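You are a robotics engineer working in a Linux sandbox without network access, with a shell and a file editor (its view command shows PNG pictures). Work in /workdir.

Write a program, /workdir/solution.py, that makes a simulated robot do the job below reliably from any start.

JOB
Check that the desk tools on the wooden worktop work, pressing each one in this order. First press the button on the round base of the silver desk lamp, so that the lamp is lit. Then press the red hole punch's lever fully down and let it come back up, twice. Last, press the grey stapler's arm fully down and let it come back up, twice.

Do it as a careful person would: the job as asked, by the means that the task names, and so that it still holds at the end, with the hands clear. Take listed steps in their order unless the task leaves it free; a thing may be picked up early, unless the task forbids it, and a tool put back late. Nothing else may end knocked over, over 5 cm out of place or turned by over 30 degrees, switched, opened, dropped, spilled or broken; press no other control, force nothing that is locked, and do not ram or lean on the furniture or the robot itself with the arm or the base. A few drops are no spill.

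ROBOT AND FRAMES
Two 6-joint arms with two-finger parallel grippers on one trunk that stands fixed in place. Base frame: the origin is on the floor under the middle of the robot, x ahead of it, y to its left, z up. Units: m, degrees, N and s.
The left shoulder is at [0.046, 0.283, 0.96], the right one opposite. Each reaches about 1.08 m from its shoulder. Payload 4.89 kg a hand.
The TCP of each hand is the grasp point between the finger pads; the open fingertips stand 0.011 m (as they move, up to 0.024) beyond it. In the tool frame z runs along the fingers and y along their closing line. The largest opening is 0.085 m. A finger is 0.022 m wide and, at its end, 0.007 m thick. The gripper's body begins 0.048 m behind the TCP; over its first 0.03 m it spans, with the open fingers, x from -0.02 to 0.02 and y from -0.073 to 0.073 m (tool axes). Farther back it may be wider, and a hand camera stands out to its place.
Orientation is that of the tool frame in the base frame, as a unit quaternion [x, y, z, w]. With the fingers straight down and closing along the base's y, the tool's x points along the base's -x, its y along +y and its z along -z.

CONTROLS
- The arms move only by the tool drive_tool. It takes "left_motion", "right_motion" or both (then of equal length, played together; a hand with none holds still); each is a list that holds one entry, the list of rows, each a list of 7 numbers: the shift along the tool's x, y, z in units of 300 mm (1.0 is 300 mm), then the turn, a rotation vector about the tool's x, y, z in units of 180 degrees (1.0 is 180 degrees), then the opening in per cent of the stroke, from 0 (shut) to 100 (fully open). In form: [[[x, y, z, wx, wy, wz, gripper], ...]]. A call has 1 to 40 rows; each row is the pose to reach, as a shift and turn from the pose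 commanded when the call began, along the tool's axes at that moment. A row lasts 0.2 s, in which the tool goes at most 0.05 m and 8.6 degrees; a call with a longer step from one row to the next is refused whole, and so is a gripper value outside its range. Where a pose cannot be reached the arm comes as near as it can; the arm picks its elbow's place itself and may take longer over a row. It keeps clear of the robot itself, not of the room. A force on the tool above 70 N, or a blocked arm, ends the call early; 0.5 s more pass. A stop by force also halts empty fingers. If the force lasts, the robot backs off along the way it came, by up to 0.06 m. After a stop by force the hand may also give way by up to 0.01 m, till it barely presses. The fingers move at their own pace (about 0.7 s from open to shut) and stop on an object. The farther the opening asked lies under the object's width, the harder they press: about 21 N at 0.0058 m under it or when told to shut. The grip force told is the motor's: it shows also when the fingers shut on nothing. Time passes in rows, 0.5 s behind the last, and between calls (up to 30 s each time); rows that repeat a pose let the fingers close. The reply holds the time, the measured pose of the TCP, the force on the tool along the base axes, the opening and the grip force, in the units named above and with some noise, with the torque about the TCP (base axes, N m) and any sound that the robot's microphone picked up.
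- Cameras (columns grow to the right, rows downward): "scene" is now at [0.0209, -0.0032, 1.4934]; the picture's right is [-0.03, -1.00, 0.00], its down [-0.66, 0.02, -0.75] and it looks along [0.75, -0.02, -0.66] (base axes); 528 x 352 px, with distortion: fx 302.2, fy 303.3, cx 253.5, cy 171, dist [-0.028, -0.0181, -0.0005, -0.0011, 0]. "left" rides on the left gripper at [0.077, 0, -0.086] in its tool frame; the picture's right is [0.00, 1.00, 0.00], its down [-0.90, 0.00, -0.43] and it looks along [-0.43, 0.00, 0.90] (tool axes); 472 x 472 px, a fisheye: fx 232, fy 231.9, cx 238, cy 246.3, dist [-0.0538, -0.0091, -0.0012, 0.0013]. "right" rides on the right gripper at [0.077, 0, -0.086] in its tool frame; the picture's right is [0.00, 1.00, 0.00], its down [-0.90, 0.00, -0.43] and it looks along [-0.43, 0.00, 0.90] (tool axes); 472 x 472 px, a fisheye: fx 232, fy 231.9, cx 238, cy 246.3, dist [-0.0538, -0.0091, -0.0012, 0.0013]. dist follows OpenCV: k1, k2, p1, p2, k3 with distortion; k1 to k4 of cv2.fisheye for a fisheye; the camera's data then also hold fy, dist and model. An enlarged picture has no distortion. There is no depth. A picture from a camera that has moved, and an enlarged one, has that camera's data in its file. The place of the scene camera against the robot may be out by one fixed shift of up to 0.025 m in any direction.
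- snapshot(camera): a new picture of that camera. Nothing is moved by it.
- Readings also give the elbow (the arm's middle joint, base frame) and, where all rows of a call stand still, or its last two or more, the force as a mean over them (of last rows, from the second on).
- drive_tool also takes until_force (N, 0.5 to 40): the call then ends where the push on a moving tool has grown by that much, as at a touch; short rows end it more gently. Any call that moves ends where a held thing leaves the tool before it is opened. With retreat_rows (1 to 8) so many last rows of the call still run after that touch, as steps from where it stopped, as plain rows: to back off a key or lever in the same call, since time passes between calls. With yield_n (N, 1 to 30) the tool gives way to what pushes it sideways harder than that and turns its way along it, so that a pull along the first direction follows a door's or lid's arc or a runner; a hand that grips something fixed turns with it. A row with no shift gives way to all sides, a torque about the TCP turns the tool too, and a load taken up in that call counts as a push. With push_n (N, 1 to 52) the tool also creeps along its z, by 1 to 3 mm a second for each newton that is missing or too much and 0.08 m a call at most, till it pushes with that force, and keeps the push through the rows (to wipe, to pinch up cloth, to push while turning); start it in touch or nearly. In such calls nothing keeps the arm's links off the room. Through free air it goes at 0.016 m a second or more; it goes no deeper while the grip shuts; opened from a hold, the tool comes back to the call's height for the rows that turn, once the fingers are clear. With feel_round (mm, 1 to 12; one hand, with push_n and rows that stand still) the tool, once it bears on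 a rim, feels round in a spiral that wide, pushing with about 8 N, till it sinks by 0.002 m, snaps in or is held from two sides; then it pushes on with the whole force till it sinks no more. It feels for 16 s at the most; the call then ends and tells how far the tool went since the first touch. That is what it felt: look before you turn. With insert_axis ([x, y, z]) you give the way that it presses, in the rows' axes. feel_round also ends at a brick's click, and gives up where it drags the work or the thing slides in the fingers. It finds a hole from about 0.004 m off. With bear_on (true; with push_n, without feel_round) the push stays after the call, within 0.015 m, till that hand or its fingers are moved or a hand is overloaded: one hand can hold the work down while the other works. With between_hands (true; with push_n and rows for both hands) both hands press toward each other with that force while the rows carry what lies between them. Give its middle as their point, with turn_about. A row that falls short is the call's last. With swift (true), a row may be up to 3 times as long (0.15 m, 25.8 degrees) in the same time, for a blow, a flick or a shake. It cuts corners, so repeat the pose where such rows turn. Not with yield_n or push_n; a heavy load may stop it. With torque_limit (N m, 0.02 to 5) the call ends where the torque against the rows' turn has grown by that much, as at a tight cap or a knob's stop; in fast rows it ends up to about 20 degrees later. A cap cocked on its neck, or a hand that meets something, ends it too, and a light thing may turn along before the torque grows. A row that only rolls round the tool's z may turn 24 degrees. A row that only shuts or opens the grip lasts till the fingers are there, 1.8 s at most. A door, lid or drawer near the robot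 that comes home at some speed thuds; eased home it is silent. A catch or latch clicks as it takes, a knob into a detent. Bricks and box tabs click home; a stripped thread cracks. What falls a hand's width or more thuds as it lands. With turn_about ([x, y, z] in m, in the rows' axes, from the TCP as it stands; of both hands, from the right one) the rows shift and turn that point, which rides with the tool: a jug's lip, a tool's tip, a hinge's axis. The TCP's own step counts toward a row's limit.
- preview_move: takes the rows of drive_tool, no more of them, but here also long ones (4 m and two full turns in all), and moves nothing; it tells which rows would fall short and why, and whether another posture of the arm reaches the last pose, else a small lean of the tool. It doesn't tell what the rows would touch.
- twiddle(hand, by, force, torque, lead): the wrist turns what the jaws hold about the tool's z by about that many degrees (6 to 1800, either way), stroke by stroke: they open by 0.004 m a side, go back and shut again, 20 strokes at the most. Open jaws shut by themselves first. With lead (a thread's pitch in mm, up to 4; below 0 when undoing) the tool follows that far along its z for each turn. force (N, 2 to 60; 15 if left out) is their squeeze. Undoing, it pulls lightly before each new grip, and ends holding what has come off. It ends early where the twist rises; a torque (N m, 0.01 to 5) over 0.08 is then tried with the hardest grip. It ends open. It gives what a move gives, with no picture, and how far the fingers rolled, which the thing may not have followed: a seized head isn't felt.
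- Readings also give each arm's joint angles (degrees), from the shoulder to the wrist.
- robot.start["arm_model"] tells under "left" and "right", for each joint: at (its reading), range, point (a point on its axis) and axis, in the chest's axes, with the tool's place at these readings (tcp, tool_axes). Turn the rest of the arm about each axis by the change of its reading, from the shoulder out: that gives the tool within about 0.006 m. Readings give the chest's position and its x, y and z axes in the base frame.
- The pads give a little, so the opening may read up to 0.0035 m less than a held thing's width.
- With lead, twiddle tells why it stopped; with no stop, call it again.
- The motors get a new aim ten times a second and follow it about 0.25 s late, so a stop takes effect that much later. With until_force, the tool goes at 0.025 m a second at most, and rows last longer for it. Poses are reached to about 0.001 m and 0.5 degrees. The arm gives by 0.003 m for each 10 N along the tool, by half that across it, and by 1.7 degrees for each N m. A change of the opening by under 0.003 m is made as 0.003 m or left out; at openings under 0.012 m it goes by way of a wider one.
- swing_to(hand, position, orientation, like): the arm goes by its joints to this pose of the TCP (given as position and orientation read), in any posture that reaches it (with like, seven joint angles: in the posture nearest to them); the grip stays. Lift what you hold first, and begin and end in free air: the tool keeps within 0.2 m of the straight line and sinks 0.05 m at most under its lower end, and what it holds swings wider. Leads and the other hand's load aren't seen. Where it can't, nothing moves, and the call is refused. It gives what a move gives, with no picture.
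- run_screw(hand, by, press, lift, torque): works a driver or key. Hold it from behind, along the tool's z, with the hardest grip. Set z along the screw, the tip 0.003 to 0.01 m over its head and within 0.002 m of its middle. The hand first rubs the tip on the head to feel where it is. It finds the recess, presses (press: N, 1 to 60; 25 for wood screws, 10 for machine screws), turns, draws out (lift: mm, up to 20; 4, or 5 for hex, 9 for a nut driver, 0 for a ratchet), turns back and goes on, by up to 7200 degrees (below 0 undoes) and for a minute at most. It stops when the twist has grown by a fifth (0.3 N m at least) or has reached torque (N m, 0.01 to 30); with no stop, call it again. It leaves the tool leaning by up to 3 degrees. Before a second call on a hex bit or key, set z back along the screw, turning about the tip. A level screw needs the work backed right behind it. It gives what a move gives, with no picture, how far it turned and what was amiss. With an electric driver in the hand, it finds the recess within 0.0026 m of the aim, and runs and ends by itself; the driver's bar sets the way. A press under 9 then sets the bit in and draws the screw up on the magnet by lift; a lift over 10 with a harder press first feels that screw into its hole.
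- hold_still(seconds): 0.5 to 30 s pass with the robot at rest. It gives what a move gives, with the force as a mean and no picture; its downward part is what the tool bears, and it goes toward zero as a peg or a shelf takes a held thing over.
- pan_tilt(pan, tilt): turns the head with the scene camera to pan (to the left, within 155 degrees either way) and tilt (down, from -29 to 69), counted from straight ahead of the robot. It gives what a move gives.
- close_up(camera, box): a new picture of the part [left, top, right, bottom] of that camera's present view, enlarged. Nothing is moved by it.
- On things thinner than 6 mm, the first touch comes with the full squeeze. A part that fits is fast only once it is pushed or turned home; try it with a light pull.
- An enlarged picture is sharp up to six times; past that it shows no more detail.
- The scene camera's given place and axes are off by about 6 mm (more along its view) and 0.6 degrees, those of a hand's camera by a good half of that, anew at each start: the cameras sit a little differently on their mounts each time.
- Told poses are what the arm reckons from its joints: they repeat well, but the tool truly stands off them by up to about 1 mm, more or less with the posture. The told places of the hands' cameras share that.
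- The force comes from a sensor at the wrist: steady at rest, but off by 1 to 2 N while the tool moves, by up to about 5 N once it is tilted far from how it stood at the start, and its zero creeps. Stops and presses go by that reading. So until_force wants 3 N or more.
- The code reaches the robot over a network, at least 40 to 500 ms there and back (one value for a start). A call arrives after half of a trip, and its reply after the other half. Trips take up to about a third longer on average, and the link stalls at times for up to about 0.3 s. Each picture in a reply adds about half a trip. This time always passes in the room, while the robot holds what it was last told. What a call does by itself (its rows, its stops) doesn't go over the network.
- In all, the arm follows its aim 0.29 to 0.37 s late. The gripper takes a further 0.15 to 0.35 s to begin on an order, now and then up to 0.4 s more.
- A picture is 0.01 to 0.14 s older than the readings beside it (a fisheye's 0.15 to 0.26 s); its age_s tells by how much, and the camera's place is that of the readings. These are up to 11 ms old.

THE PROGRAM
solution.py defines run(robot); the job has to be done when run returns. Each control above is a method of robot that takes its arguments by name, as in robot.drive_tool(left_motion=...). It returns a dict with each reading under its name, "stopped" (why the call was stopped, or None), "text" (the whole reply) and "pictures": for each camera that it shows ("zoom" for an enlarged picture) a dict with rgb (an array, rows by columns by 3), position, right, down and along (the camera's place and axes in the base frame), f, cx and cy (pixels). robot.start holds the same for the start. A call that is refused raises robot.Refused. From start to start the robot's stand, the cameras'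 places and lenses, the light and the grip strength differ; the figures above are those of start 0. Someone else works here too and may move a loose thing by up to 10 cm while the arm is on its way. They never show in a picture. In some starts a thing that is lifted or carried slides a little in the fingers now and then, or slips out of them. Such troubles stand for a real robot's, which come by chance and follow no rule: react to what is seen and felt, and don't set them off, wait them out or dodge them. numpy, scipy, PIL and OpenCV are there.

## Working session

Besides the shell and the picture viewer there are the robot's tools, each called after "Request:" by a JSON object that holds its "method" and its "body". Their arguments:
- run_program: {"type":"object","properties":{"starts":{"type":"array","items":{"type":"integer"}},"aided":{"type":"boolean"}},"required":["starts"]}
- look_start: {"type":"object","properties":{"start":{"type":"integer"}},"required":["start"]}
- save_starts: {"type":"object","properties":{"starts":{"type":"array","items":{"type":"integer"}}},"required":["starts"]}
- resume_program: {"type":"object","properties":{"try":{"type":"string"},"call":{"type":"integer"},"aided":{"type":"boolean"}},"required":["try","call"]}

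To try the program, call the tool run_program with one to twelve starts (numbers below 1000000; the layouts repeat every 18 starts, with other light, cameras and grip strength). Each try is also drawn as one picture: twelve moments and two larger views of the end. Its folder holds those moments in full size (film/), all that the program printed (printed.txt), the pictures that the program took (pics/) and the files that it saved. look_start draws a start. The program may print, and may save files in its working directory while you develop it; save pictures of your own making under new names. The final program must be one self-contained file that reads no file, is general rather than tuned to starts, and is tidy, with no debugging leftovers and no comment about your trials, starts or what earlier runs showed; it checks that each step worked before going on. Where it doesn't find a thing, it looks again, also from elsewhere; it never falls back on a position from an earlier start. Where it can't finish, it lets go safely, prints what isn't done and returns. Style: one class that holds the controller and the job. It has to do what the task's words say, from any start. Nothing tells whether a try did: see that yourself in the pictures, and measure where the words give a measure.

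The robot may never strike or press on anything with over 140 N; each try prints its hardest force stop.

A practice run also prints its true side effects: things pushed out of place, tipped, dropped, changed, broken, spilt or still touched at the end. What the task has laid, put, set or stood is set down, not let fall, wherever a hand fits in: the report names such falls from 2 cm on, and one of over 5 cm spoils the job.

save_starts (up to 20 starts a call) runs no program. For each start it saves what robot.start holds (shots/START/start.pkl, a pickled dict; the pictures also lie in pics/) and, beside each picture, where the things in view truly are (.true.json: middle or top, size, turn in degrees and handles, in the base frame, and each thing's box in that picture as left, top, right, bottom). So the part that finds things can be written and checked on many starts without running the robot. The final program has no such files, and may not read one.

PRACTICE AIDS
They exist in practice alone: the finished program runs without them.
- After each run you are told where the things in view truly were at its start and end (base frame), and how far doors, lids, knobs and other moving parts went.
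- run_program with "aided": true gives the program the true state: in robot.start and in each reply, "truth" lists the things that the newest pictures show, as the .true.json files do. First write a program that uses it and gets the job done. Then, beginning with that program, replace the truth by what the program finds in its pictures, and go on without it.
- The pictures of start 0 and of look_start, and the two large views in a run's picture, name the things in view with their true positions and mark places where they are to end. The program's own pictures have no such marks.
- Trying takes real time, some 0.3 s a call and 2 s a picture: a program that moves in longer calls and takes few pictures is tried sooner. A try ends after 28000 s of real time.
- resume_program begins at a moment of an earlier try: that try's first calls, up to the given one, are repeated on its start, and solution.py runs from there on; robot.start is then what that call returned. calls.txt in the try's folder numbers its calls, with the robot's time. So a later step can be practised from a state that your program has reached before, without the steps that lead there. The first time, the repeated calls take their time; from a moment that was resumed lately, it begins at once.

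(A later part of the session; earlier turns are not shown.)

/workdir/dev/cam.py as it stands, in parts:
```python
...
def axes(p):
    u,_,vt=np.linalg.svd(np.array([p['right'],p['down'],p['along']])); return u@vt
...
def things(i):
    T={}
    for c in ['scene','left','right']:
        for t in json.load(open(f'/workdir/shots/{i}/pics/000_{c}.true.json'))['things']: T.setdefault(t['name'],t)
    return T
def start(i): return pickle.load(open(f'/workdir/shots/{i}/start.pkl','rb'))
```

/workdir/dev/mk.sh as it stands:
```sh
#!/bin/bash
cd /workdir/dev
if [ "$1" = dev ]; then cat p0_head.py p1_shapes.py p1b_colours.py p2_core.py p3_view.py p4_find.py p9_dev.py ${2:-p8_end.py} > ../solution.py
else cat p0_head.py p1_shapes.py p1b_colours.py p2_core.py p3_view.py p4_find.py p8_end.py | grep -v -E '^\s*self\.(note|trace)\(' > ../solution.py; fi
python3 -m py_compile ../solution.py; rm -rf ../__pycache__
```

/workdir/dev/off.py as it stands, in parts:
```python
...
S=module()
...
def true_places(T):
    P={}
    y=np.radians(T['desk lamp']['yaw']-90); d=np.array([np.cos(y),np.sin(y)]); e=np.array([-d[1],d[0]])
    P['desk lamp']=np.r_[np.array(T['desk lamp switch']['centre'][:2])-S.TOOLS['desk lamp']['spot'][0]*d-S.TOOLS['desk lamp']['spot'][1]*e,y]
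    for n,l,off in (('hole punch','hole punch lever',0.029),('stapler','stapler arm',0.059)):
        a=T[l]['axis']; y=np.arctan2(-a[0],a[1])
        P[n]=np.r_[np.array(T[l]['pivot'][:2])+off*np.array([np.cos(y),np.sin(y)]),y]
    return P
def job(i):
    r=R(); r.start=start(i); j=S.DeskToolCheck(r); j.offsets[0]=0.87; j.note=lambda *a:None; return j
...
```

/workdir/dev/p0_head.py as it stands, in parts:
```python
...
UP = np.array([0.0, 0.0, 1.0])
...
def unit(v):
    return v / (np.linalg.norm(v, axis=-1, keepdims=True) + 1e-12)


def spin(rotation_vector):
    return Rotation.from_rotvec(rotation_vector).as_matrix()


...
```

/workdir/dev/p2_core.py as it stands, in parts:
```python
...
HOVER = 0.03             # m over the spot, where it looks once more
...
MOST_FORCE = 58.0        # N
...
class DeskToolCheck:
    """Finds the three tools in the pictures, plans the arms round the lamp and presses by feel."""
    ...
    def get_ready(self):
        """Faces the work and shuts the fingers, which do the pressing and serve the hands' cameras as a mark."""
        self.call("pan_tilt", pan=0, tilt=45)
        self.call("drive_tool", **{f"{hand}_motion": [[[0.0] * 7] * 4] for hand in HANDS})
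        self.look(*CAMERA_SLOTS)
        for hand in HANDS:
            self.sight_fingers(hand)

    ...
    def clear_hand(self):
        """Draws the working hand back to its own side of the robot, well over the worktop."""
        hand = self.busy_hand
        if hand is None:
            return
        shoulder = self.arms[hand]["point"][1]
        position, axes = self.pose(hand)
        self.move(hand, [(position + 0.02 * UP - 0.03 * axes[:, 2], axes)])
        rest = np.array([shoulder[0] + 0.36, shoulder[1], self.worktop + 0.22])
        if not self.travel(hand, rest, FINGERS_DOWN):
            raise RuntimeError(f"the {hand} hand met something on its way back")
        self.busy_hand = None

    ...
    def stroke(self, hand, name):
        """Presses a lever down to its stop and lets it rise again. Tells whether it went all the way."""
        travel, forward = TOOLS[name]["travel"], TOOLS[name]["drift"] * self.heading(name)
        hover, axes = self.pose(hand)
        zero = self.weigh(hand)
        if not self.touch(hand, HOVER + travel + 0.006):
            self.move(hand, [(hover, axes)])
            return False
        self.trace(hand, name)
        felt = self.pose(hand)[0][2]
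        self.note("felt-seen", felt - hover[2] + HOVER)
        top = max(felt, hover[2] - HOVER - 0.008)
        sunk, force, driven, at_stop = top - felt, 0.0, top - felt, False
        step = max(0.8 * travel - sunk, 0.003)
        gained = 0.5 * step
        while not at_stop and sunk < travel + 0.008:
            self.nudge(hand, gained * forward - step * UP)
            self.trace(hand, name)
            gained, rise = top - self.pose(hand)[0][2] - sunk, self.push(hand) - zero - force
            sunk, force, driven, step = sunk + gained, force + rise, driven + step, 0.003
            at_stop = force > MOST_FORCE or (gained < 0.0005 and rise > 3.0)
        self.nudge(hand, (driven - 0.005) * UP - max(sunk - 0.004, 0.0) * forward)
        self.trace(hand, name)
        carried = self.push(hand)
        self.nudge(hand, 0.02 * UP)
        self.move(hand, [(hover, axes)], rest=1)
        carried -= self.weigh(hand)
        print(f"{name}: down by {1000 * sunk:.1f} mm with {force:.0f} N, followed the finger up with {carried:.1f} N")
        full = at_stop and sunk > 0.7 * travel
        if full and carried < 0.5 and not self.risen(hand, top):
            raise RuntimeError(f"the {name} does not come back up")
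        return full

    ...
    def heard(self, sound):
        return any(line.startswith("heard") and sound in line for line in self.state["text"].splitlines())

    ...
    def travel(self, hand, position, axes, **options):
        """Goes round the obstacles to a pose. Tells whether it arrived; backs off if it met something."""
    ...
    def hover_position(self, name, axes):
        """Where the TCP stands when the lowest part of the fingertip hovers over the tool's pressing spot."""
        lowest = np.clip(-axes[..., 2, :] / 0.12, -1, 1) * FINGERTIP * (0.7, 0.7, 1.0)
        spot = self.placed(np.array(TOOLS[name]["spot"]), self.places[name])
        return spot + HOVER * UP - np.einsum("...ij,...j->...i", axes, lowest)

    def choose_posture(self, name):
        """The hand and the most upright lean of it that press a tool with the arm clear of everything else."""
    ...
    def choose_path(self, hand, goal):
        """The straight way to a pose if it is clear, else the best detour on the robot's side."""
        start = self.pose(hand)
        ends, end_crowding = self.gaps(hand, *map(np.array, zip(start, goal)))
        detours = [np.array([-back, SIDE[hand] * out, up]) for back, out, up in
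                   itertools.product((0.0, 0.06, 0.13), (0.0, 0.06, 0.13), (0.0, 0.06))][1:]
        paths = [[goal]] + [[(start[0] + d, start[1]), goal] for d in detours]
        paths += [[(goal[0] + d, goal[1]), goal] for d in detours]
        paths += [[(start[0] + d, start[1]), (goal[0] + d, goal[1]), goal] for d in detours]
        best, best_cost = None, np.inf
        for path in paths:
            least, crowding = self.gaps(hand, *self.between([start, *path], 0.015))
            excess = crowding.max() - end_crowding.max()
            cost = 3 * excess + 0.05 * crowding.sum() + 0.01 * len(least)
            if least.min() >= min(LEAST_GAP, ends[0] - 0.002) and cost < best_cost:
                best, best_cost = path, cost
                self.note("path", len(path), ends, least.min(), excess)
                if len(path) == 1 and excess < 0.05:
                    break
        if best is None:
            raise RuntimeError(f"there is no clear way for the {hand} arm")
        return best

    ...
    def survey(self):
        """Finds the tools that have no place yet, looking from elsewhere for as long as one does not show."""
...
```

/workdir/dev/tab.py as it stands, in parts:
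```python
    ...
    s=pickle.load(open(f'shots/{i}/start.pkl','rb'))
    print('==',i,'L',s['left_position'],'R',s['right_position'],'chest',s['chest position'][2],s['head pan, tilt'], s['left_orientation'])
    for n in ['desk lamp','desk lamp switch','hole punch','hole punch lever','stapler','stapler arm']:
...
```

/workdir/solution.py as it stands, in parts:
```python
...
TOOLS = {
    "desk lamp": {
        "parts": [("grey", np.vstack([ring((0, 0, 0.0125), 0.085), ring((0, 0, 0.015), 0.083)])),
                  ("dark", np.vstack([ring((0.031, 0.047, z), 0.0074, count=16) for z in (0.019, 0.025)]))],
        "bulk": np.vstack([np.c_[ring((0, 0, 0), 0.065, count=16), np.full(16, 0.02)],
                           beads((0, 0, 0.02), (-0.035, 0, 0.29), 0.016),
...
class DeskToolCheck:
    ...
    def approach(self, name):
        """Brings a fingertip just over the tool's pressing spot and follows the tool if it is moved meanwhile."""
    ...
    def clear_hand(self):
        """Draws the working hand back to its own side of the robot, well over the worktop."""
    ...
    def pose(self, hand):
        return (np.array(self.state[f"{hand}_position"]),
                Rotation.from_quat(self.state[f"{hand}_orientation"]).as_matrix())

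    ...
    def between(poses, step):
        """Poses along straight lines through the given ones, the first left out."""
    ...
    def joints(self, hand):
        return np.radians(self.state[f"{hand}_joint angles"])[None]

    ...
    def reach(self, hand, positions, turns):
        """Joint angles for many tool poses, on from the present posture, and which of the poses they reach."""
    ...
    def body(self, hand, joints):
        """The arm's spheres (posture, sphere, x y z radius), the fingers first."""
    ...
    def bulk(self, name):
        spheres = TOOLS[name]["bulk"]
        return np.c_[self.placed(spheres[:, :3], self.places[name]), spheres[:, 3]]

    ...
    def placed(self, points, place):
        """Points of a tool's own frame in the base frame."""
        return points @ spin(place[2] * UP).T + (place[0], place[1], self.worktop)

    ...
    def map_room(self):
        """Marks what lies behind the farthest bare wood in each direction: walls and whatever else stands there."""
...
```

Request:
{"method": "run_program", "body": {"starts": [20]}}

```text
start 20: the program ran to its end; ended at 219 s after 112 calls; force stops 0; side effects: none; picture: runs/005_start20/film.png
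truly, at the start (base frame, m): desk lamp switch middle [0.547, -0.217, 0.892], slid to -0.0 (shut 0.0, open 0.002); hole punch lever middle [0.432, 0.007, 0.928], turned to -0.0 degrees (shut 0.0, open 16.0); stapler arm middle [0.522, 0.1, 0.911], turned to -0.0 degrees (shut 0.0, open 9.0); desk lamp middle [0.529, -0.133, 1.098], turned -135.0 degrees; stapler middle [0.523, 0.099, 0.886], turned 135.0 degrees; wing nut middle [0.861, 0.049, 1.11], turned -126.0 degrees; desk lamp plug middle [0.787, -0.164, 1.022], turned -135.0 degrees; top right small parts cabinet drawer middle [0.818, -0.034, 1.118], slid to 0.0 (shut 0.0, open 0.125); top third small parts cabinet drawer middle [0.887, 0.034, 1.118], slid to 0.0 (shut 0.0, open 0.125); second right small parts cabinet drawer middle [0.818, -0.034, 1.045], slid to 0.0 (shut 0.0, open 0.125); second third small parts cabinet drawer middle [0.887, 0.034, 1.045], slid to 0.0 (shut 0.0, open 0.125); wooden plaque middle [0.776, 0.412, 0.878], turned -140.0 degrees; desk lamp cord middle [0.698, -0.087, 0.889]; hole punch middle [0.424, 0.0, 0.889], turned 135.0 degrees; wing nut middle [0.907, 0.008, 1.11], turned -133.0 degrees; third right small parts cabinet drawer middle [0.818, -0.034, 0.972], slid to 0.0 (shut 0.0, open 0.125)
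truly, at the end (base frame, m): desk lamp switch middle [0.547, -0.217, 0.892], slid to -0.0 (shut 0.0, open 0.002); hole punch lever middle [0.432, 0.007, 0.928], turned to -0.0 degrees (shut 0.0, open 16.0); stapler arm middle [0.523, 0.099, 0.911], turned to -0.0 degrees (shut 0.0, open 9.0); desk lamp middle [0.529, -0.133, 1.098], turned -135.0 degrees; stapler middle [0.524, 0.098, 0.886], turned 135.0 degrees; hole punch middle [0.425, 0.0, 0.889], turned 135.0 degrees; desk lamp cord middle [0.698, -0.087, 0.889]; wooden plaque middle [0.776, 0.412, 0.878], turned -140.0 degrees
truly, parts that move: desk lamp switch slides from 0 (shut) to 2 (open) mm: -0 at the start, -0 to 2 on the way, -0 at the end; hole punch lever turns from 0 (shut) to 16 (open) degrees: -0 at the start, -0 to 16 on the way, -0 at the end; stapler arm turns from 0 (shut) to 9 (open) degrees: -0 at the start, -0 to 9 on the way, -0 at the end; top right small parts cabinet drawer slides from 0 (shut) to 125 (open) mm: 0 at the start, 0 to 0 on the way, 0 at the end; top third small parts cabinet drawer slides from 0 (shut) to 125 (open) mm: 0 at the start, 0 to 0 on the way, 0 at the end; second right small parts cabinet drawer slides from 0 (shut) to 125 (open) mm: 0 at the start, 0 to 0 on the way, 0 at the end; second third small parts cabinet drawer slides from 0 (shut) to 125 (open) mm: 0 at the start, 0 to 0 on the way, 0 at the end; third right small parts cabinet drawer slides from 0 (shut) to 125 (open) mm: 0 at the start, 0 to 0 on the way, 0 at the end
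desk lamp: a click, light under the shade changed by a factor of 1.40
hole punch: down by 19.7 mm with 34 N, followed the finger up with 7.3 N
hole punch: down by 19.7 mm with 35 N, followed the finger up with 6.6 N
stapler: down by 15.7 mm with 43 N, followed the finger up with 9.2 N
stapler: down by 15.7 mm with 43 N, followed the finger up with 10.0 N
Done: lamp lit, hole punch and stapler pressed twice.
```

View /workdir/runs/005_start20/film.png

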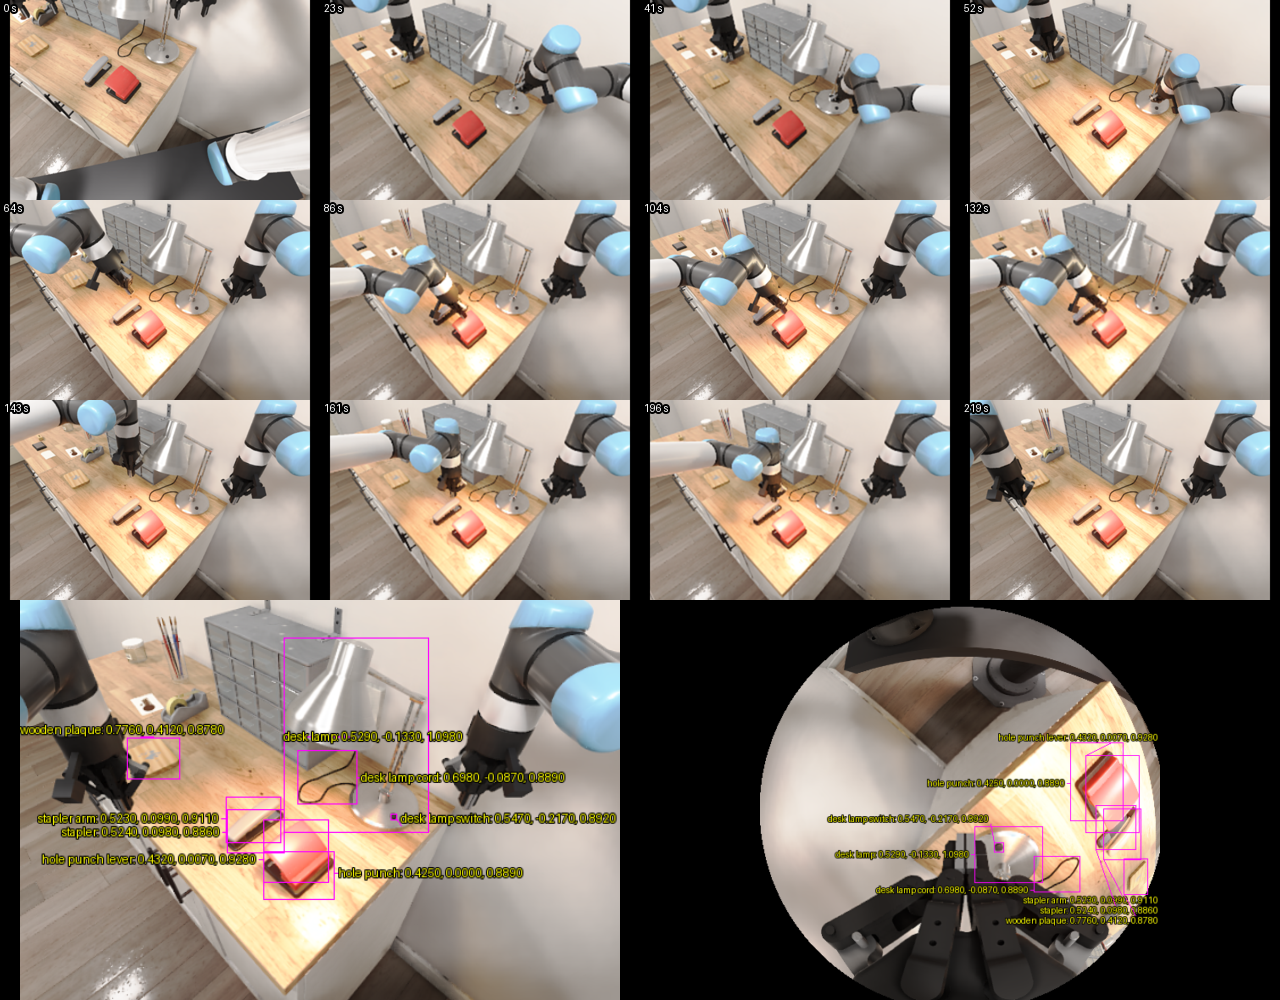

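```bash
cd /workdir; cat runs/005_start20/log.txt | cut -c1-150; ls runs/005_start20 runs/005_start20/pics | head -50
```

```text
4.0 # fingers left 0.8728589 [-3.8635  2.1418 -7.5933]
4.0 # fingers right 0.8850171 [-2.099  -2.7534 -4.0139]
4.0 # locate hole punch 0.9832 [0.4159 0.0193 0.8073]
4.0 #    view scene 0.9832 [0.4159 0.0193 0.8073]
4.0 #    view left 0.9657 [0.4285 0.0059 0.8125]
4.0 #    view right 0.948 [ 0.4237 -0.0026  0.7861]
4.0 # locate hole punch 0.9873 [0.419  0.0193 0.7957]
4.0 #    view scene 0.9873 [0.419  0.0193 0.7957]
4.0 #    view left 0.9763 [0.4265 0.0031 0.8017]
4.0 #    view right 0.9589 [4.237e-01 7.000e-04 7.896e-01]
4.0 # locate desk lamp 0.9801 [ 0.5977 -0.1987  2.3773]
4.0 #    view scene 0.9801 [ 0.5977 -0.1987  2.3773]
4.0 # locate desk lamp 0.9801 [ 0.5977 -0.1986  2.38  ]
4.0 #    view scene 0.9801 [ 0.5977 -0.1986  2.3776]
4.0 #    view left 0.9703 [ 0.602  -0.2007  2.373 ]
4.0 #    view right 0.9678 [ 0.6011 -0.2037  2.3796]
4.0 # locate stapler 0.9581 [0.5252 0.1014 5.4995]
4.0 #    view scene 0.9581 [0.5252 0.1014 5.4995]
4.0 # locate stapler 0.9713 [ 0.5234  0.0988 -0.7907]
4.0 #    view scene 0.9581 [ 0.5252  0.1014 -0.7835]
4.0 #    view left 0.9713 [ 0.5234  0.0988 -0.7907]
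4.0 #    view right 0.691 [ 0.5232  0.1017 -0.7946]
4.0 # locate desk lamp 0.9628 [ 0.5988 -0.2031  2.3654]
4.0 #    view scene 0.9628 [ 0.5988 -0.2031  2.3654]
4.0 # desk lamp left 2.6909 [ 56. 180.  60.]
4.0 # desk lamp right 0.2131 [ 24. 180.  20.]
4.0 # path 1 [0.047  0.0376] 0.0292 0.0766
4.0 # path 2 [0.047  0.0376] 0.0367 0.0035
4.0 # path 2 [0.047  0.0376] 0.0376 0.0
4.0 # path 2 [0.047  0.0376] 0.0376 0.0
22.6 # locate desk lamp 0.9718 [ 0.5994 -0.2042  2.3801]
22.6 #    view scene 0.963 [ 0.5992 -0.2035  2.3578]
22.6 #    view right 0.9718 [ 0.5994 -0.2042  2.3801]
22.6 # path 1 [0.0355 0.0276] 0.0276 0.0
34.0 # locate desk lamp 0.9733 [ 0.5992 -0.2048  2.3456]
34.0 #    view scene 0.9733 [ 0.5992 -0.2048  2.3456]
34.0 #    view right 0.9732 [ 0.599  -0.2048  2.3868]
47.1 # . button [0.543, -0.2199, 0.9188] [-1.1, 0.5, 1.4] stopped in row 21 (right hand): the force on the tool changed by as much as was asked; the c
48.4 # . button [0.5429, -0.2197, 0.9182] [-1.75, 0.11, 4.42] None []
52.0 # locate hole punch 0.9533 [ 4.236e-01 -4.000e-04  7.843e-01]
52.0 #    view scene 0.9533 [ 4.236e-01 -4.000e-04  7.843e-01]
52.0 #    view right 0.307 [ 0.421  -0.0042  0.8068]
52.0 # hole punch left 0.8333 [ 24.  90. -40.]
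52.0 # hole punch right 1.4952 [ 40. 180.   0.]
58.6 # path 1 [0.0375 0.08  ] 0.0417 -0.0044
61.0 # path 1 [0.1889 0.0262] 0.0262 0.0
63.9 # locate hole punch 0.968 [0.4232 0.0014 0.7882]
63.9 #    view scene 0.9573 [ 4.236e-01 -4.000e-04  7.840e-01]
63.9 #    view left 0.968 [0.4232 0.0014 0.7882]
63.9 # path 1 [0.0265 0.0305] 0.0258 0.0123
73.4 # locate hole punch 0.9606 [0.4241 0.0016 0.7792]
73.4 #    view scene 0.955 [ 4.233e-01 -1.000e-04  7.833e-01]
73.4 #    view left 0.9607 [0.4241 0.0016 0.7794]
86.1 # . hole punch [0.4506, 0.0272, 0.9665] [-0.7, -2.8, 3.3] stopped in row 19 (left hand): the force on the tool changed by as much as was asked; t
86.1 # felt-seen -0.0013
88.0 # . hole punch [0.4536, 0.0299, 0.9584] [-4.09, 2.54, 17.1] None []
89.5 # . hole punch [0.4546, 0.031, 0.9556] [-7.16, -0.42, 18.6] None []
90.8 # . hole punch [0.455, 0.0315, 0.9531] [-7.23, -0.78, 21.33] None []
92.2 # . hole punch [0.4558, 0.0322, 0.9509] [-6.69, -2.1, 24.28] None []
93.5 # . hole punch [0.4564, 0.0326, 0.9485] [-8.59, -1.02, 26.37] None []
94.8 # . hole punch [0.4566, 0.0333, 0.9469] [-9.62, -4.38, 27.12] None ['heard: thud']
96.1 # . hole punch [0.4568, 0.0334, 0.9468] [-11.79, -4.98, 35.54] None []
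98.8 # . hole punch [0.453, 0.0291, 0.9636] [-4.29, -4.49, 8.38] None []
103.4 # locate hole punch 0.9572 [4.238e-01 2.000e-04 7.835e-01]
103.4 #    view scene 0.9572 [4.238e-01 2.000e-04 7.835e-01]
103.4 #    view left 0.9568 [0.4246 0.0015 0.7804]
116.0 # . hole punch [0.4514, 0.0272, 0.9665] [-1.0, -2.1, 3.6] stopped in row 18 (left hand): the force on the tool changed by as much as was asked; 
116.0 # felt-seen -0.0012
118.0 # . hole punch [0.4542, 0.03, 0.9583] [-1.39, 1.59, 17.73] None []
119.5 # . hole punch [0.4552, 0.031, 0.9558] [-4.39, -1.31, 18.68] None []
120.8 # . hole punch [0.4558, 0.0316, 0.9537] [-5.12, -2.22, 21.3] None []
122.1 # . hole punch [0.4561, 0.0319, 0.9515] [-5.7, -1.71, 23.23] None []
123.5 # . hole punch [0.4569, 0.0328, 0.9492] [-6.35, -2.48, 25.31] None []
124.8 # . hole punch [0.4574, 0.0331, 0.9469] [-8.38, -2.24, 28.72] None ['heard: thud']
126.1 # . hole punch [0.4576, 0.0333, 0.9468] [-11.28, -4.86, 35.74] None []
128.8 # . hole punch [0.4534, 0.0288, 0.9637] [-4.02, -3.75, 8.3] None []
133.4 # locate stapler 0.9381 [ 0.5236  0.101  -0.7831]
133.4 #    view scene 0.9381 [ 0.5236  0.101  -0.783 ]
133.4 #    view left 0.934 [0.5227 0.1001 5.5057]
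133.4 # stapler left 0.0646 [  0.   0. -20.]
133.4 # stapler right inf [  0.   0. -60.]
133.4 # path 1 [0.0303 0.0259] 0.0189 0.1881
133.4 # path 2 [0.0303 0.0259] 0.0248 0.0229
133.4 # path 2 [0.0303 0.0259] 0.0259 0.0
133.4 # path 2 [0.0303 0.0259] 0.0259 0.0
133.4 # path 2 [0.0303 0.0259] 0.0259 0.0
143.3 # locate stapler 0.9163 [0.5233 0.1009 5.4982]
143.3 #    view scene 0.9163 [0.5233 0.1009 5.4982]
143.3 #    view left 0.8752 [0.5222 0.0999 5.4986]
143.3 # path 1 [0.026  0.0289] 0.0289 -0.0498
152.5 # locate stapler 0.9325 [0.5234 0.1007 5.4991]
152.5 #    view scene 0.9325 [0.5234 0.1007 5.4991]
152.5 #    view left 0.9149 [ 0.5226  0.0998 -0.7833]
164.9 # . stapler [0.5537, 0.0691, 0.9523] [0.2, -0.4, 0.7] stopped in row 18 (left hand): the force on the tool changed by as much as was asked; the 
164.9 # felt-seen -0.0011
166.9 # . stapler [0.5551, 0.0679, 0.947] [-2.92, 1.14, 19.34] None []
168.2 # . stapler [0.5557, 0.0672, 0.9449] [-5.49, 3.19, 21.87] None []
169.5 # . stapler [0.556, 0.067, 0.9434] [-6.38, 4.46, 24.35] None []
170.8 # . stapler [0.5564, 0.0666, 0.9414] [-6.52, 4.16, 27.81] None []
172.2 # . stapler [0.5567, 0.0664, 0.9399] [-6.61, 3.15, 30.72] None []
173.5 # . stapler [0.557, 0.0662, 0.9382] [-6.95, 2.83, 33.4] None []
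174.8 # . stapler [0.5573, 0.0657, 0.9366] [-9.27, 4.27, 38.23] None ['heard: thud']
176.1 # . stapler [0.5574, 0.0656, 0.9366] [-10.09, 3.99, 42.88] None []
178.8 # . stapler [0.5554, 0.0676, 0.9514] [-4.05, 2.86, 10.04] None []
183.4 # locate stapler 0.9342 [0.5238 0.1003 5.5008]
183.4 #    view scene 0.9342 [0.5238 0.1003 5.5008]
183.4 #    view left 0.9137 [0.5228 0.0996 5.5022]
195.9 # . stapler [0.5536, 0.0689, 0.9525] [0.4, -0.2, 0.7] stopped in row 18 (left hand): the force on the tool changed by as much as was asked; the 
195.9 # felt-seen -0.0011
197.9 # . stapler [0.5548, 0.0678, 0.9469] [-2.93, 1.18, 19.74] None []
199.2 # . stapler [0.5553, 0.0674, 0.9447] [-5.72, 3.78, 21.27] None []
200.6 # . stapler [0.5556, 0.0668, 0.9433] [-6.26, 4.0, 24.75] None []
201.9 # . stapler [0.5562, 0.0666, 0.9412] [-6.67, 4.03, 28.63] None []
203.2 # . stapler [0.5566, 0.0662, 0.9396] [-7.23, 4.19, 31.41] None []
204.5 # . stapler [0.5568, 0.0661, 0.9381] [-7.61, 4.6, 33.41] None []
205.8 # . stapler [0.557, 0.0656, 0.9368] [-8.42, 5.65, 35.87] None ['heard: thud']
207.2 # . stapler [0.5571, 0.0656, 0.9368] [-9.88, 6.62, 42.4] None []
209.9 # . stapler [0.555, 0.0679, 0.9515] [-3.13, 2.99, 10.7] None []
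215.6 # path 1 [0.0407 0.196 ] 0.0454 0.0
runs/005_start20:
calls.txt
film
film.png
log.txt
pics
printed.txt
solution.py

runs/005_start20/pics:
000_left.json
000_left.png
000_right.json
000_right.png
000_scene.json
000_scene.png
003_scene.json
003_scene.png
004_left.json
004_left.png
005_right.json
005_right.png
006_scene.json
006_scene.png
007_zoom.json
007_zoom.png
010_scene.json
010_scene.png
011_right.json
011_right.png
012_zoom.json
012_zoom.png
015_scene.json
015_scene.png
016_right.json
016_right.png
017_zoom.json
017_zoom.png
026_scene.json
026_scene.png
027_scene.json
027_scene.png
028_right.json
028_right.png
029_zoom.json
029_zoom.png
035_scene.json
035_scene.png
036_left.json
036_left.png
```

```bash
cd /workdir/dev
cat > t9.py <<'EOF'
# planner Monte Carlo with moved tools, kinematic fake arm
from off import *
import time,copy,os
from scipy.spatial.transform import Rotation as Ro
seed=int(sys.argv[1]); rng=np.random.default_rng(seed); N=int(sys.argv[2])
U=np.array([1,1])/2**.5; V=np.array([1,-1])/2**.5
base={}
for i in (0,1,2):
    j=job(i); j.places=true_places(things(i)); j.map_room(); base[i]=j.beyond
def foot(j,n):
    P=j.placed(S.TOOLS[n]['parts'][0][1],j.places[n])[:,:2]; return cv2.convexHull(P.astype(np.float32))
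for k in range(N):
    i=int(rng.integers(18)); j=job(i); j.places=true_places(things(i)); j.beyond=base[i%3 if i<15 else 2]
    L=j.places['desk lamp'][:2].copy(); P0=copy.deepcopy(j.places)
    n=list(S.TOOLS)[rng.choice(3,p=[.2,.4,.4])]
    while True:
        a=rng.uniform(0,2*np.pi); d=rng.uniform(0.04,0.10); j.places[n]=P0[n]+np.r_[d*np.cos(a),d*np.sin(a),np.radians(rng.uniform(-25,25))]
        F=foot(j,n); f=F[:,0]-L
        if (f@U).min()<-0.13 or (f@V).max()>0.12 or (f@V).min()<-0.47: continue
        if any(cv2.intersectConvexConvex(F,foot(j,o))[0]>0 for o in S.TOOLS if o!=n): continue
        if min((S.cdist(j.body(h,j.joints(h))[0][:,:3],j.bulk('desk lamp')[:,:3])-j.body(h,j.joints(h))[0][:,3:]-j.bulk('desk lamp')[:,3]).min() for h in S.HANDS)<0: continue
        break
    worst=[1.0]; wall=[1.0]; out=[]
    def move(hand,poses,step=0.025,rest=0,**o):
        p,t=j.between([j.pose(hand),*poses],0.02); q,ok=j.reach(hand,p,t); b=j.body(hand,q)
        c=b[...,:2]-L; v=c@V+b[...,3]; u=c@U+b[...,3]
        wall[0]=min(wall[0],(0.13-v).min(),np.where(b[...,2]-b[...,3]<1.18,np.maximum(-0.04-v,0.28-u),1).min())
        for tn in S.TOOLS:
            s=j.bulk(tn); g=(S.cdist(b[...,:3].reshape(-1,3),s[:,:3])-s[:,3]-b[...,3].reshape(-1,1)).min(); worst[0]=min(worst[0],g)
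        j.state[hand+'_position']=p[-1]; j.state[hand+'_orientation']=Ro.from_matrix(t[-1]).as_quat(); j.state[hand+'_joint angles']=np.degrees(q[-1]); return True
    j.move=move; j.track=lambda n:True
    try:
        for tn in S.TOOLS:
            h=j.approach(tn); A=j.pose(h)[1]
            out.append(f"{h[0]}{np.degrees(np.arccos(min(1,-A[2,2]))):.0f}/y{np.degrees(np.arcsin(abs(A[2,1]))):.0f}")
        j.clear_hand()
    except RuntimeError as e: out.append('FAIL '+str(e))
    dd=(j.places[n]-P0[n])
    print(i,n[:5],f'u{100*dd[:2]@U:.0f} v{100*dd[:2]@V:.0f} r{np.degrees(dd[2]):.0f}',*out,f'gap {1000*worst[0]:.0f} wall {1000*wall[0]:.0f}',flush=True)
EOF
python3 - <<'EOF'
from off import *
P=true_places(things(0)); U=np.array([1,1])/2**.5; V=np.array([1,-1])/2**.5
for n in P: print(n,P[n][:2]@U,P[n][:2]@V)
EOF
(OMP_NUM_THREADS=1 python3 t9.py 1 24 > a.txt 2>&1 &  OMP_NUM_THREADS=1 python3 t9.py 2 24 > b.txt 2>&1; wait); cat a.txt b.txt | sort -k2,2
```

```text
desk lamp 0.3305498192558055 0.5719366876077088
hole punch 0.3500264786586926 0.29981327522309614
stapler 0.49002499936227745 0.30012341238461276
0 desk  u-1 v-4 r-12 r24/y8 l40/y37 l16/y16 gap 27 wall 40
15 desk  u5 v2 r13 r24/y12 l24/y22 l8/y4 gap 27 wall 63
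16 desk  u-2 v-4 r7 r24/y18 l24/y12 l0/y0 gap 27 wall 58
17 desk  u7 v-5 r3 r24/y18 r40/y24 l24/y24 gap -3 wall 35
17 desk  u8 v-5 r-22 r24/y8 r24/y18 l40/y29 gap 12 wall 39
3 desk  u-0 v-7 r8 r24/y18 l24/y21 l0/y0 gap 22 wall 87
3 desk  u5 v-8 r14 r24/y12 l32/y27 l8/y8 gap 27 wall 87
6 desk  u-3 v-5 r-25 r24/y0 l32/y20 l24/y21 gap 19 wall 140
0 hole  u-2 v-4 r-5 r24/y8 l16/y10 l8/y8 gap 23 wall 40
0 hole  u-3 v-2 r-18 r24/y8 l24/y15 l8/y8 gap 28 wall 40
1 hole  u-5 v2 r1 r24/y8 l32/y20 l8/y8 gap 19 wall 42
1 hole  u1 v-4 r-6 r24/y8 l16/y12 l8/y8 gap 28 wall 42
10 hole  u-3 v4 r16 r24/y8 l32/y20 l8/y8 gap 22 wall 95
10 hole  u0 v-5 r-15 r24/y8 l16/y12 l8/y8 gap 28 wall 95
12 hole  u-6 v5 r-3 r24/y8 r40/y24 l8/y8 gap 2 wall 47
12 hole  u-9 v-2 r11 r24/y8 r24/y0 l8/y8 gap 7 wall 47
14 hole  u4 v1 r10 r24/y8 l16/y10 l8/y8 gap 22 wall 107
15 hole  u-2 v4 r5 r24/y8 l32/y24 l8/y8 gap 16 wall 91
15 hole  u-3 v6 r24 r24/y8 l40/y29 l8/y8 gap 28 wall 91
16 hole  u-4 v4 r-1 r24/y8 r40/y24 l8/y8 gap -7 wall 86
17 hole  u3 v-7 r-11 r24/y8 l8/y5 l8/y8 gap 22 wall 44
3 hole  u-2 v-7 r23 r24/y8 l8/y4 l8/y8 gap 28 wall 87
6 hole  u2 v-5 r4 r24/y8 l8/y6 l8/y8 gap 28 wall 109
8 hole  u-4 v5 r-15 r24/y8 r48/y15 l8/y8 gap 2 wall 90
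9 hole  u-2 v6 r2 r24/y8 l40/y29 l8/y8 gap 28 wall 60
9 hole  u-4 v2 r-20 r24/y8 r40/y13 l8/y8 gap 2 wall 87
0 stapl u-0 v-7 r15 r24/y8 l24/y18 l0/y0 gap 26 wall 40
1 stapl u-5 v-3 r14 r24/y8 l24/y18 l16/y14 gap 26 wall 42
10 stapl u-2 v6 r24 r24/y8 l24/y18 l8/y8 gap 26 wall 59
10 stapl u-3 v5 r21 r24/y8 l24/y18 l16/y14 gap 26 wall 89
10 stapl u2 v9 r15 r24/y8 l24/y18 l8/y7 gap 26 wall 38
11 stapl u-1 v-5 r-8 r24/y8 l24/y18 l8/y8 gap 24 wall 93
14 stapl u2 v4 r19 r24/y8 l24/y18 l0/y0 gap 22 wall 89
15 stapl u-2 v6 r2 r24/y8 l24/y18 l16/y16 gap 26 wall 68
17 stapl u-1 v-7 r5 r24/y8 l24/y18 l0/y0 gap 22 wall 44
17 stapl u-3 v-4 r-18 r24/y8 l24/y18 l16/y14 gap 22 wall 44
17 stapl u5 v2 r-2 r24/y8 l24/y18 l0/y0 gap 22 wall 44
17 stapl u6 v-2 r-9 r24/y8 l24/y18 l0/y0 gap 22 wall 44
2 stapl u-4 v7 r5 r24/y8 l24/y18 l16/y16 gap 26 wall 55
3 stapl u-4 v-9 r6 r24/y8 l24/y18 l0/y0 gap 26 wall 87
3 stapl u2 v4 r-15 r24/y8 l24/y18 l8/y7 gap 26 wall 87
3 stapl u4 v7 r2 r24/y8 l24/y18 l0/y0 gap 26 wall 51
3 stapl u7 v-4 r15 r24/y8 l24/y18 l0/y0 gap 26 wall 87
4 stapl u-5 v-0 r-12 r24/y8 l24/y18 l16/y14 gap 19 wall 41
4 stapl u-5 v-1 r17 r24/y8 l24/y18 l16/y14 gap 24 wall 41
4 stapl u4 v-2 r-11 r24/y8 l24/y18 l0/y0 gap 24 wall 41
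8 stapl u10 v-1 r-9 r24/y8 l24/y18 l0/y0 gap 26 wall 90
9 stapl u-3 v4 r15 r24/y8 l24/y18 l16/y14 gap 26 wall 87
```

```bash
cd /workdir/dev; python3 - <<'EOF'
s=open('p2_core.py').read()
s=s.replace('''        position, axes = self.pose(hand)
        self.move(hand, [(position + 0.02 * UP - 0.03 * axes[:, 2], axes)])
        rest =''','''        rest =''')
a=s.index('        paths = [[goal]] +'); b=s.index('        best, best_cost = None')
s=s[:a]+'''        drawn_back = (start[0] - 0.07 * start[1][:, 2], start[1])
        paths = [[goal], [drawn_back, goal]]
        for detour in detours:
            first, last = (start[0] + detour, start[1]), (goal[0] + detour, goal[1])
            paths += [[first, goal], [last, goal], [first, last, goal], [drawn_back, last, goal]]
'''+s[b:]
s=s.replace('''        sunk, force, driven, at_stop = top - felt, 0.0, top - felt, False
''','''        sunk, force, driven, signs = top - felt, 0.0, top - felt, 0
''')
s=s.replace('''        while not at_stop and sunk < travel + 0.008:''','''        while signs < 2 and force < MOST_FORCE and sunk < travel + 0.008:''')
s=s.replace('''            at_stop = force > MOST_FORCE or (gained < 0.0005 and rise > 3.0)
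''','''            signs = self.heard("thud") + (signs + 1 if gained < 0.0006 and rise > 2.5 else 0)
''')
s=s.replace("        full = at_stop and sunk > 0.7 * travel","        full = 0.7 * travel < sunk < travel + 0.008")
s=s.replace('''        """Presses a lever down to its stop and lets it rise again. Tells whether it went all the way."""''','''        """Presses a lever down to its stop and lets it rise again. Tells whether it went all the way.

        The stop shows by a thud, and by steps in which the force grows while the finger sinks no farther.
        """''')
open('p2_core.py','w').write(s)
EOF
cat > p8_push.py <<'EOF'

SCEN = __SCEN__
def run(robot):
    key=min(SCEN,key=lambda k:np.linalg.norm(np.subtract(k,robot.start['left_position'])))
    name,du,dv,side,skip=SCEN[key]
    j=DeskToolCheck(robot); j.get_ready(); j.survey()
    U=np.array([1,1,0])/2**.5; V=np.array([1,-1,0])/2**.5
    d=du*U+dv*V; old=j.places[name].copy(); T=TOOLS[name]; spot,trav=T['spot'],T['travel']
    dl=spin(-old[2]*UP)@unit(d); base=T['parts'][0][1]
    back=(base@-dl).max()+0.018
    T['spot']=tuple(-dl*back+side*np.cross(UP,dl)+0.006*UP); T['travel']=0.0
    j.places[name]=old+np.r_[d[:2],0]
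    hand,A=j.choose_posture(name); j.places[name]=old.copy()
    home=j.pose(hand); p=j.hover_position(name,A)
    T['spot'],T['travel']=spot,trav
    j.travel(hand,p-0.03*unit(d)+0.03*UP,A); j.move(hand,[(p-0.01*unit(d)-HOVER*UP,A)],step=0.01)
    j.move(hand,[(p-HOVER*UP+d+0.008*unit(d),A)],step=0.004)
    j.move(hand,[(p-HOVER*UP-0.01*unit(d),A),(p-0.03*unit(d)+0.03*UP,A)],step=0.01)
    j.places[name]=old+np.r_[d[:2],0]; j.travel(hand,*home); j.places[name]=old.copy()
    track=j.track; left=[skip]; started=[name=='desk lamp']
    def stale(n):
        if n==name and left[0]: left[0]-=1; return True
        if n!=name and left[0]:
            r=track(n); j.places[name]=old.copy(); return r
        return track(n)
    j.track=stale; j.get_ready=j.survey_once=lambda:None
    print('pushed',name,du,dv)
    j.run()
EOF
cat > mkpush.py <<'EOF'
import sys,subprocess; from cam import start
sc=eval(sys.argv[1]); S={tuple(start(i)['left_position']):v for i,v in sc.items()}
open('p8_tmp.py','w').write(open('p8_push.py').read().replace('__SCEN__',repr(S)))
subprocess.run(['./mk.sh','dev','p8_tmp.py'])
EOF
python3 mkpush.py "{0:('hole punch',0,0.06,0.0,1),1:('hole punch',-0.05,0.04,0.0,2),2:('stapler',0,0.08,0.006,2),3:('desk lamp',0.06,0,0.02,1)}"
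(OMP_NUM_THREADS=1 python3 t9.py 1 24 > a.txt 2>&1 &  OMP_NUM_THREADS=1 python3 t9.py 2 24 > b.txt 2>&1; wait); cat a.txt b.txt | awk '{print $(NF-2), $0}' | sort -n | head -8; grep -c FAIL a.txt b.txt
```

```text
16 15 hole  u-2 v4 r5 r24/y8 l32/y24 l8/y8 gap 16 wall 91
19 1 hole  u-5 v2 r1 r24/y8 l32/y20 l8/y8 gap 19 wall 42
19 4 stapl u-5 v-0 r-12 r24/y8 l24/y18 l16/y14 gap 19 wall 41
19 6 desk  u-3 v-5 r-25 r24/y0 l32/y20 l24/y21 gap 19 wall 140
22 10 hole  u-3 v4 r16 r24/y8 l32/y20 l8/y8 gap 22 wall 95
22 14 hole  u4 v1 r10 r24/y8 l16/y10 l8/y8 gap 22 wall 107
22 14 stapl u2 v4 r19 r24/y8 l24/y18 l0/y0 gap 22 wall 89
22 16 hole  u-4 v4 r-1 r24/y8 r40/y24 l8/y8 gap 22 wall 86
a.txt:0
b.txt:0
```

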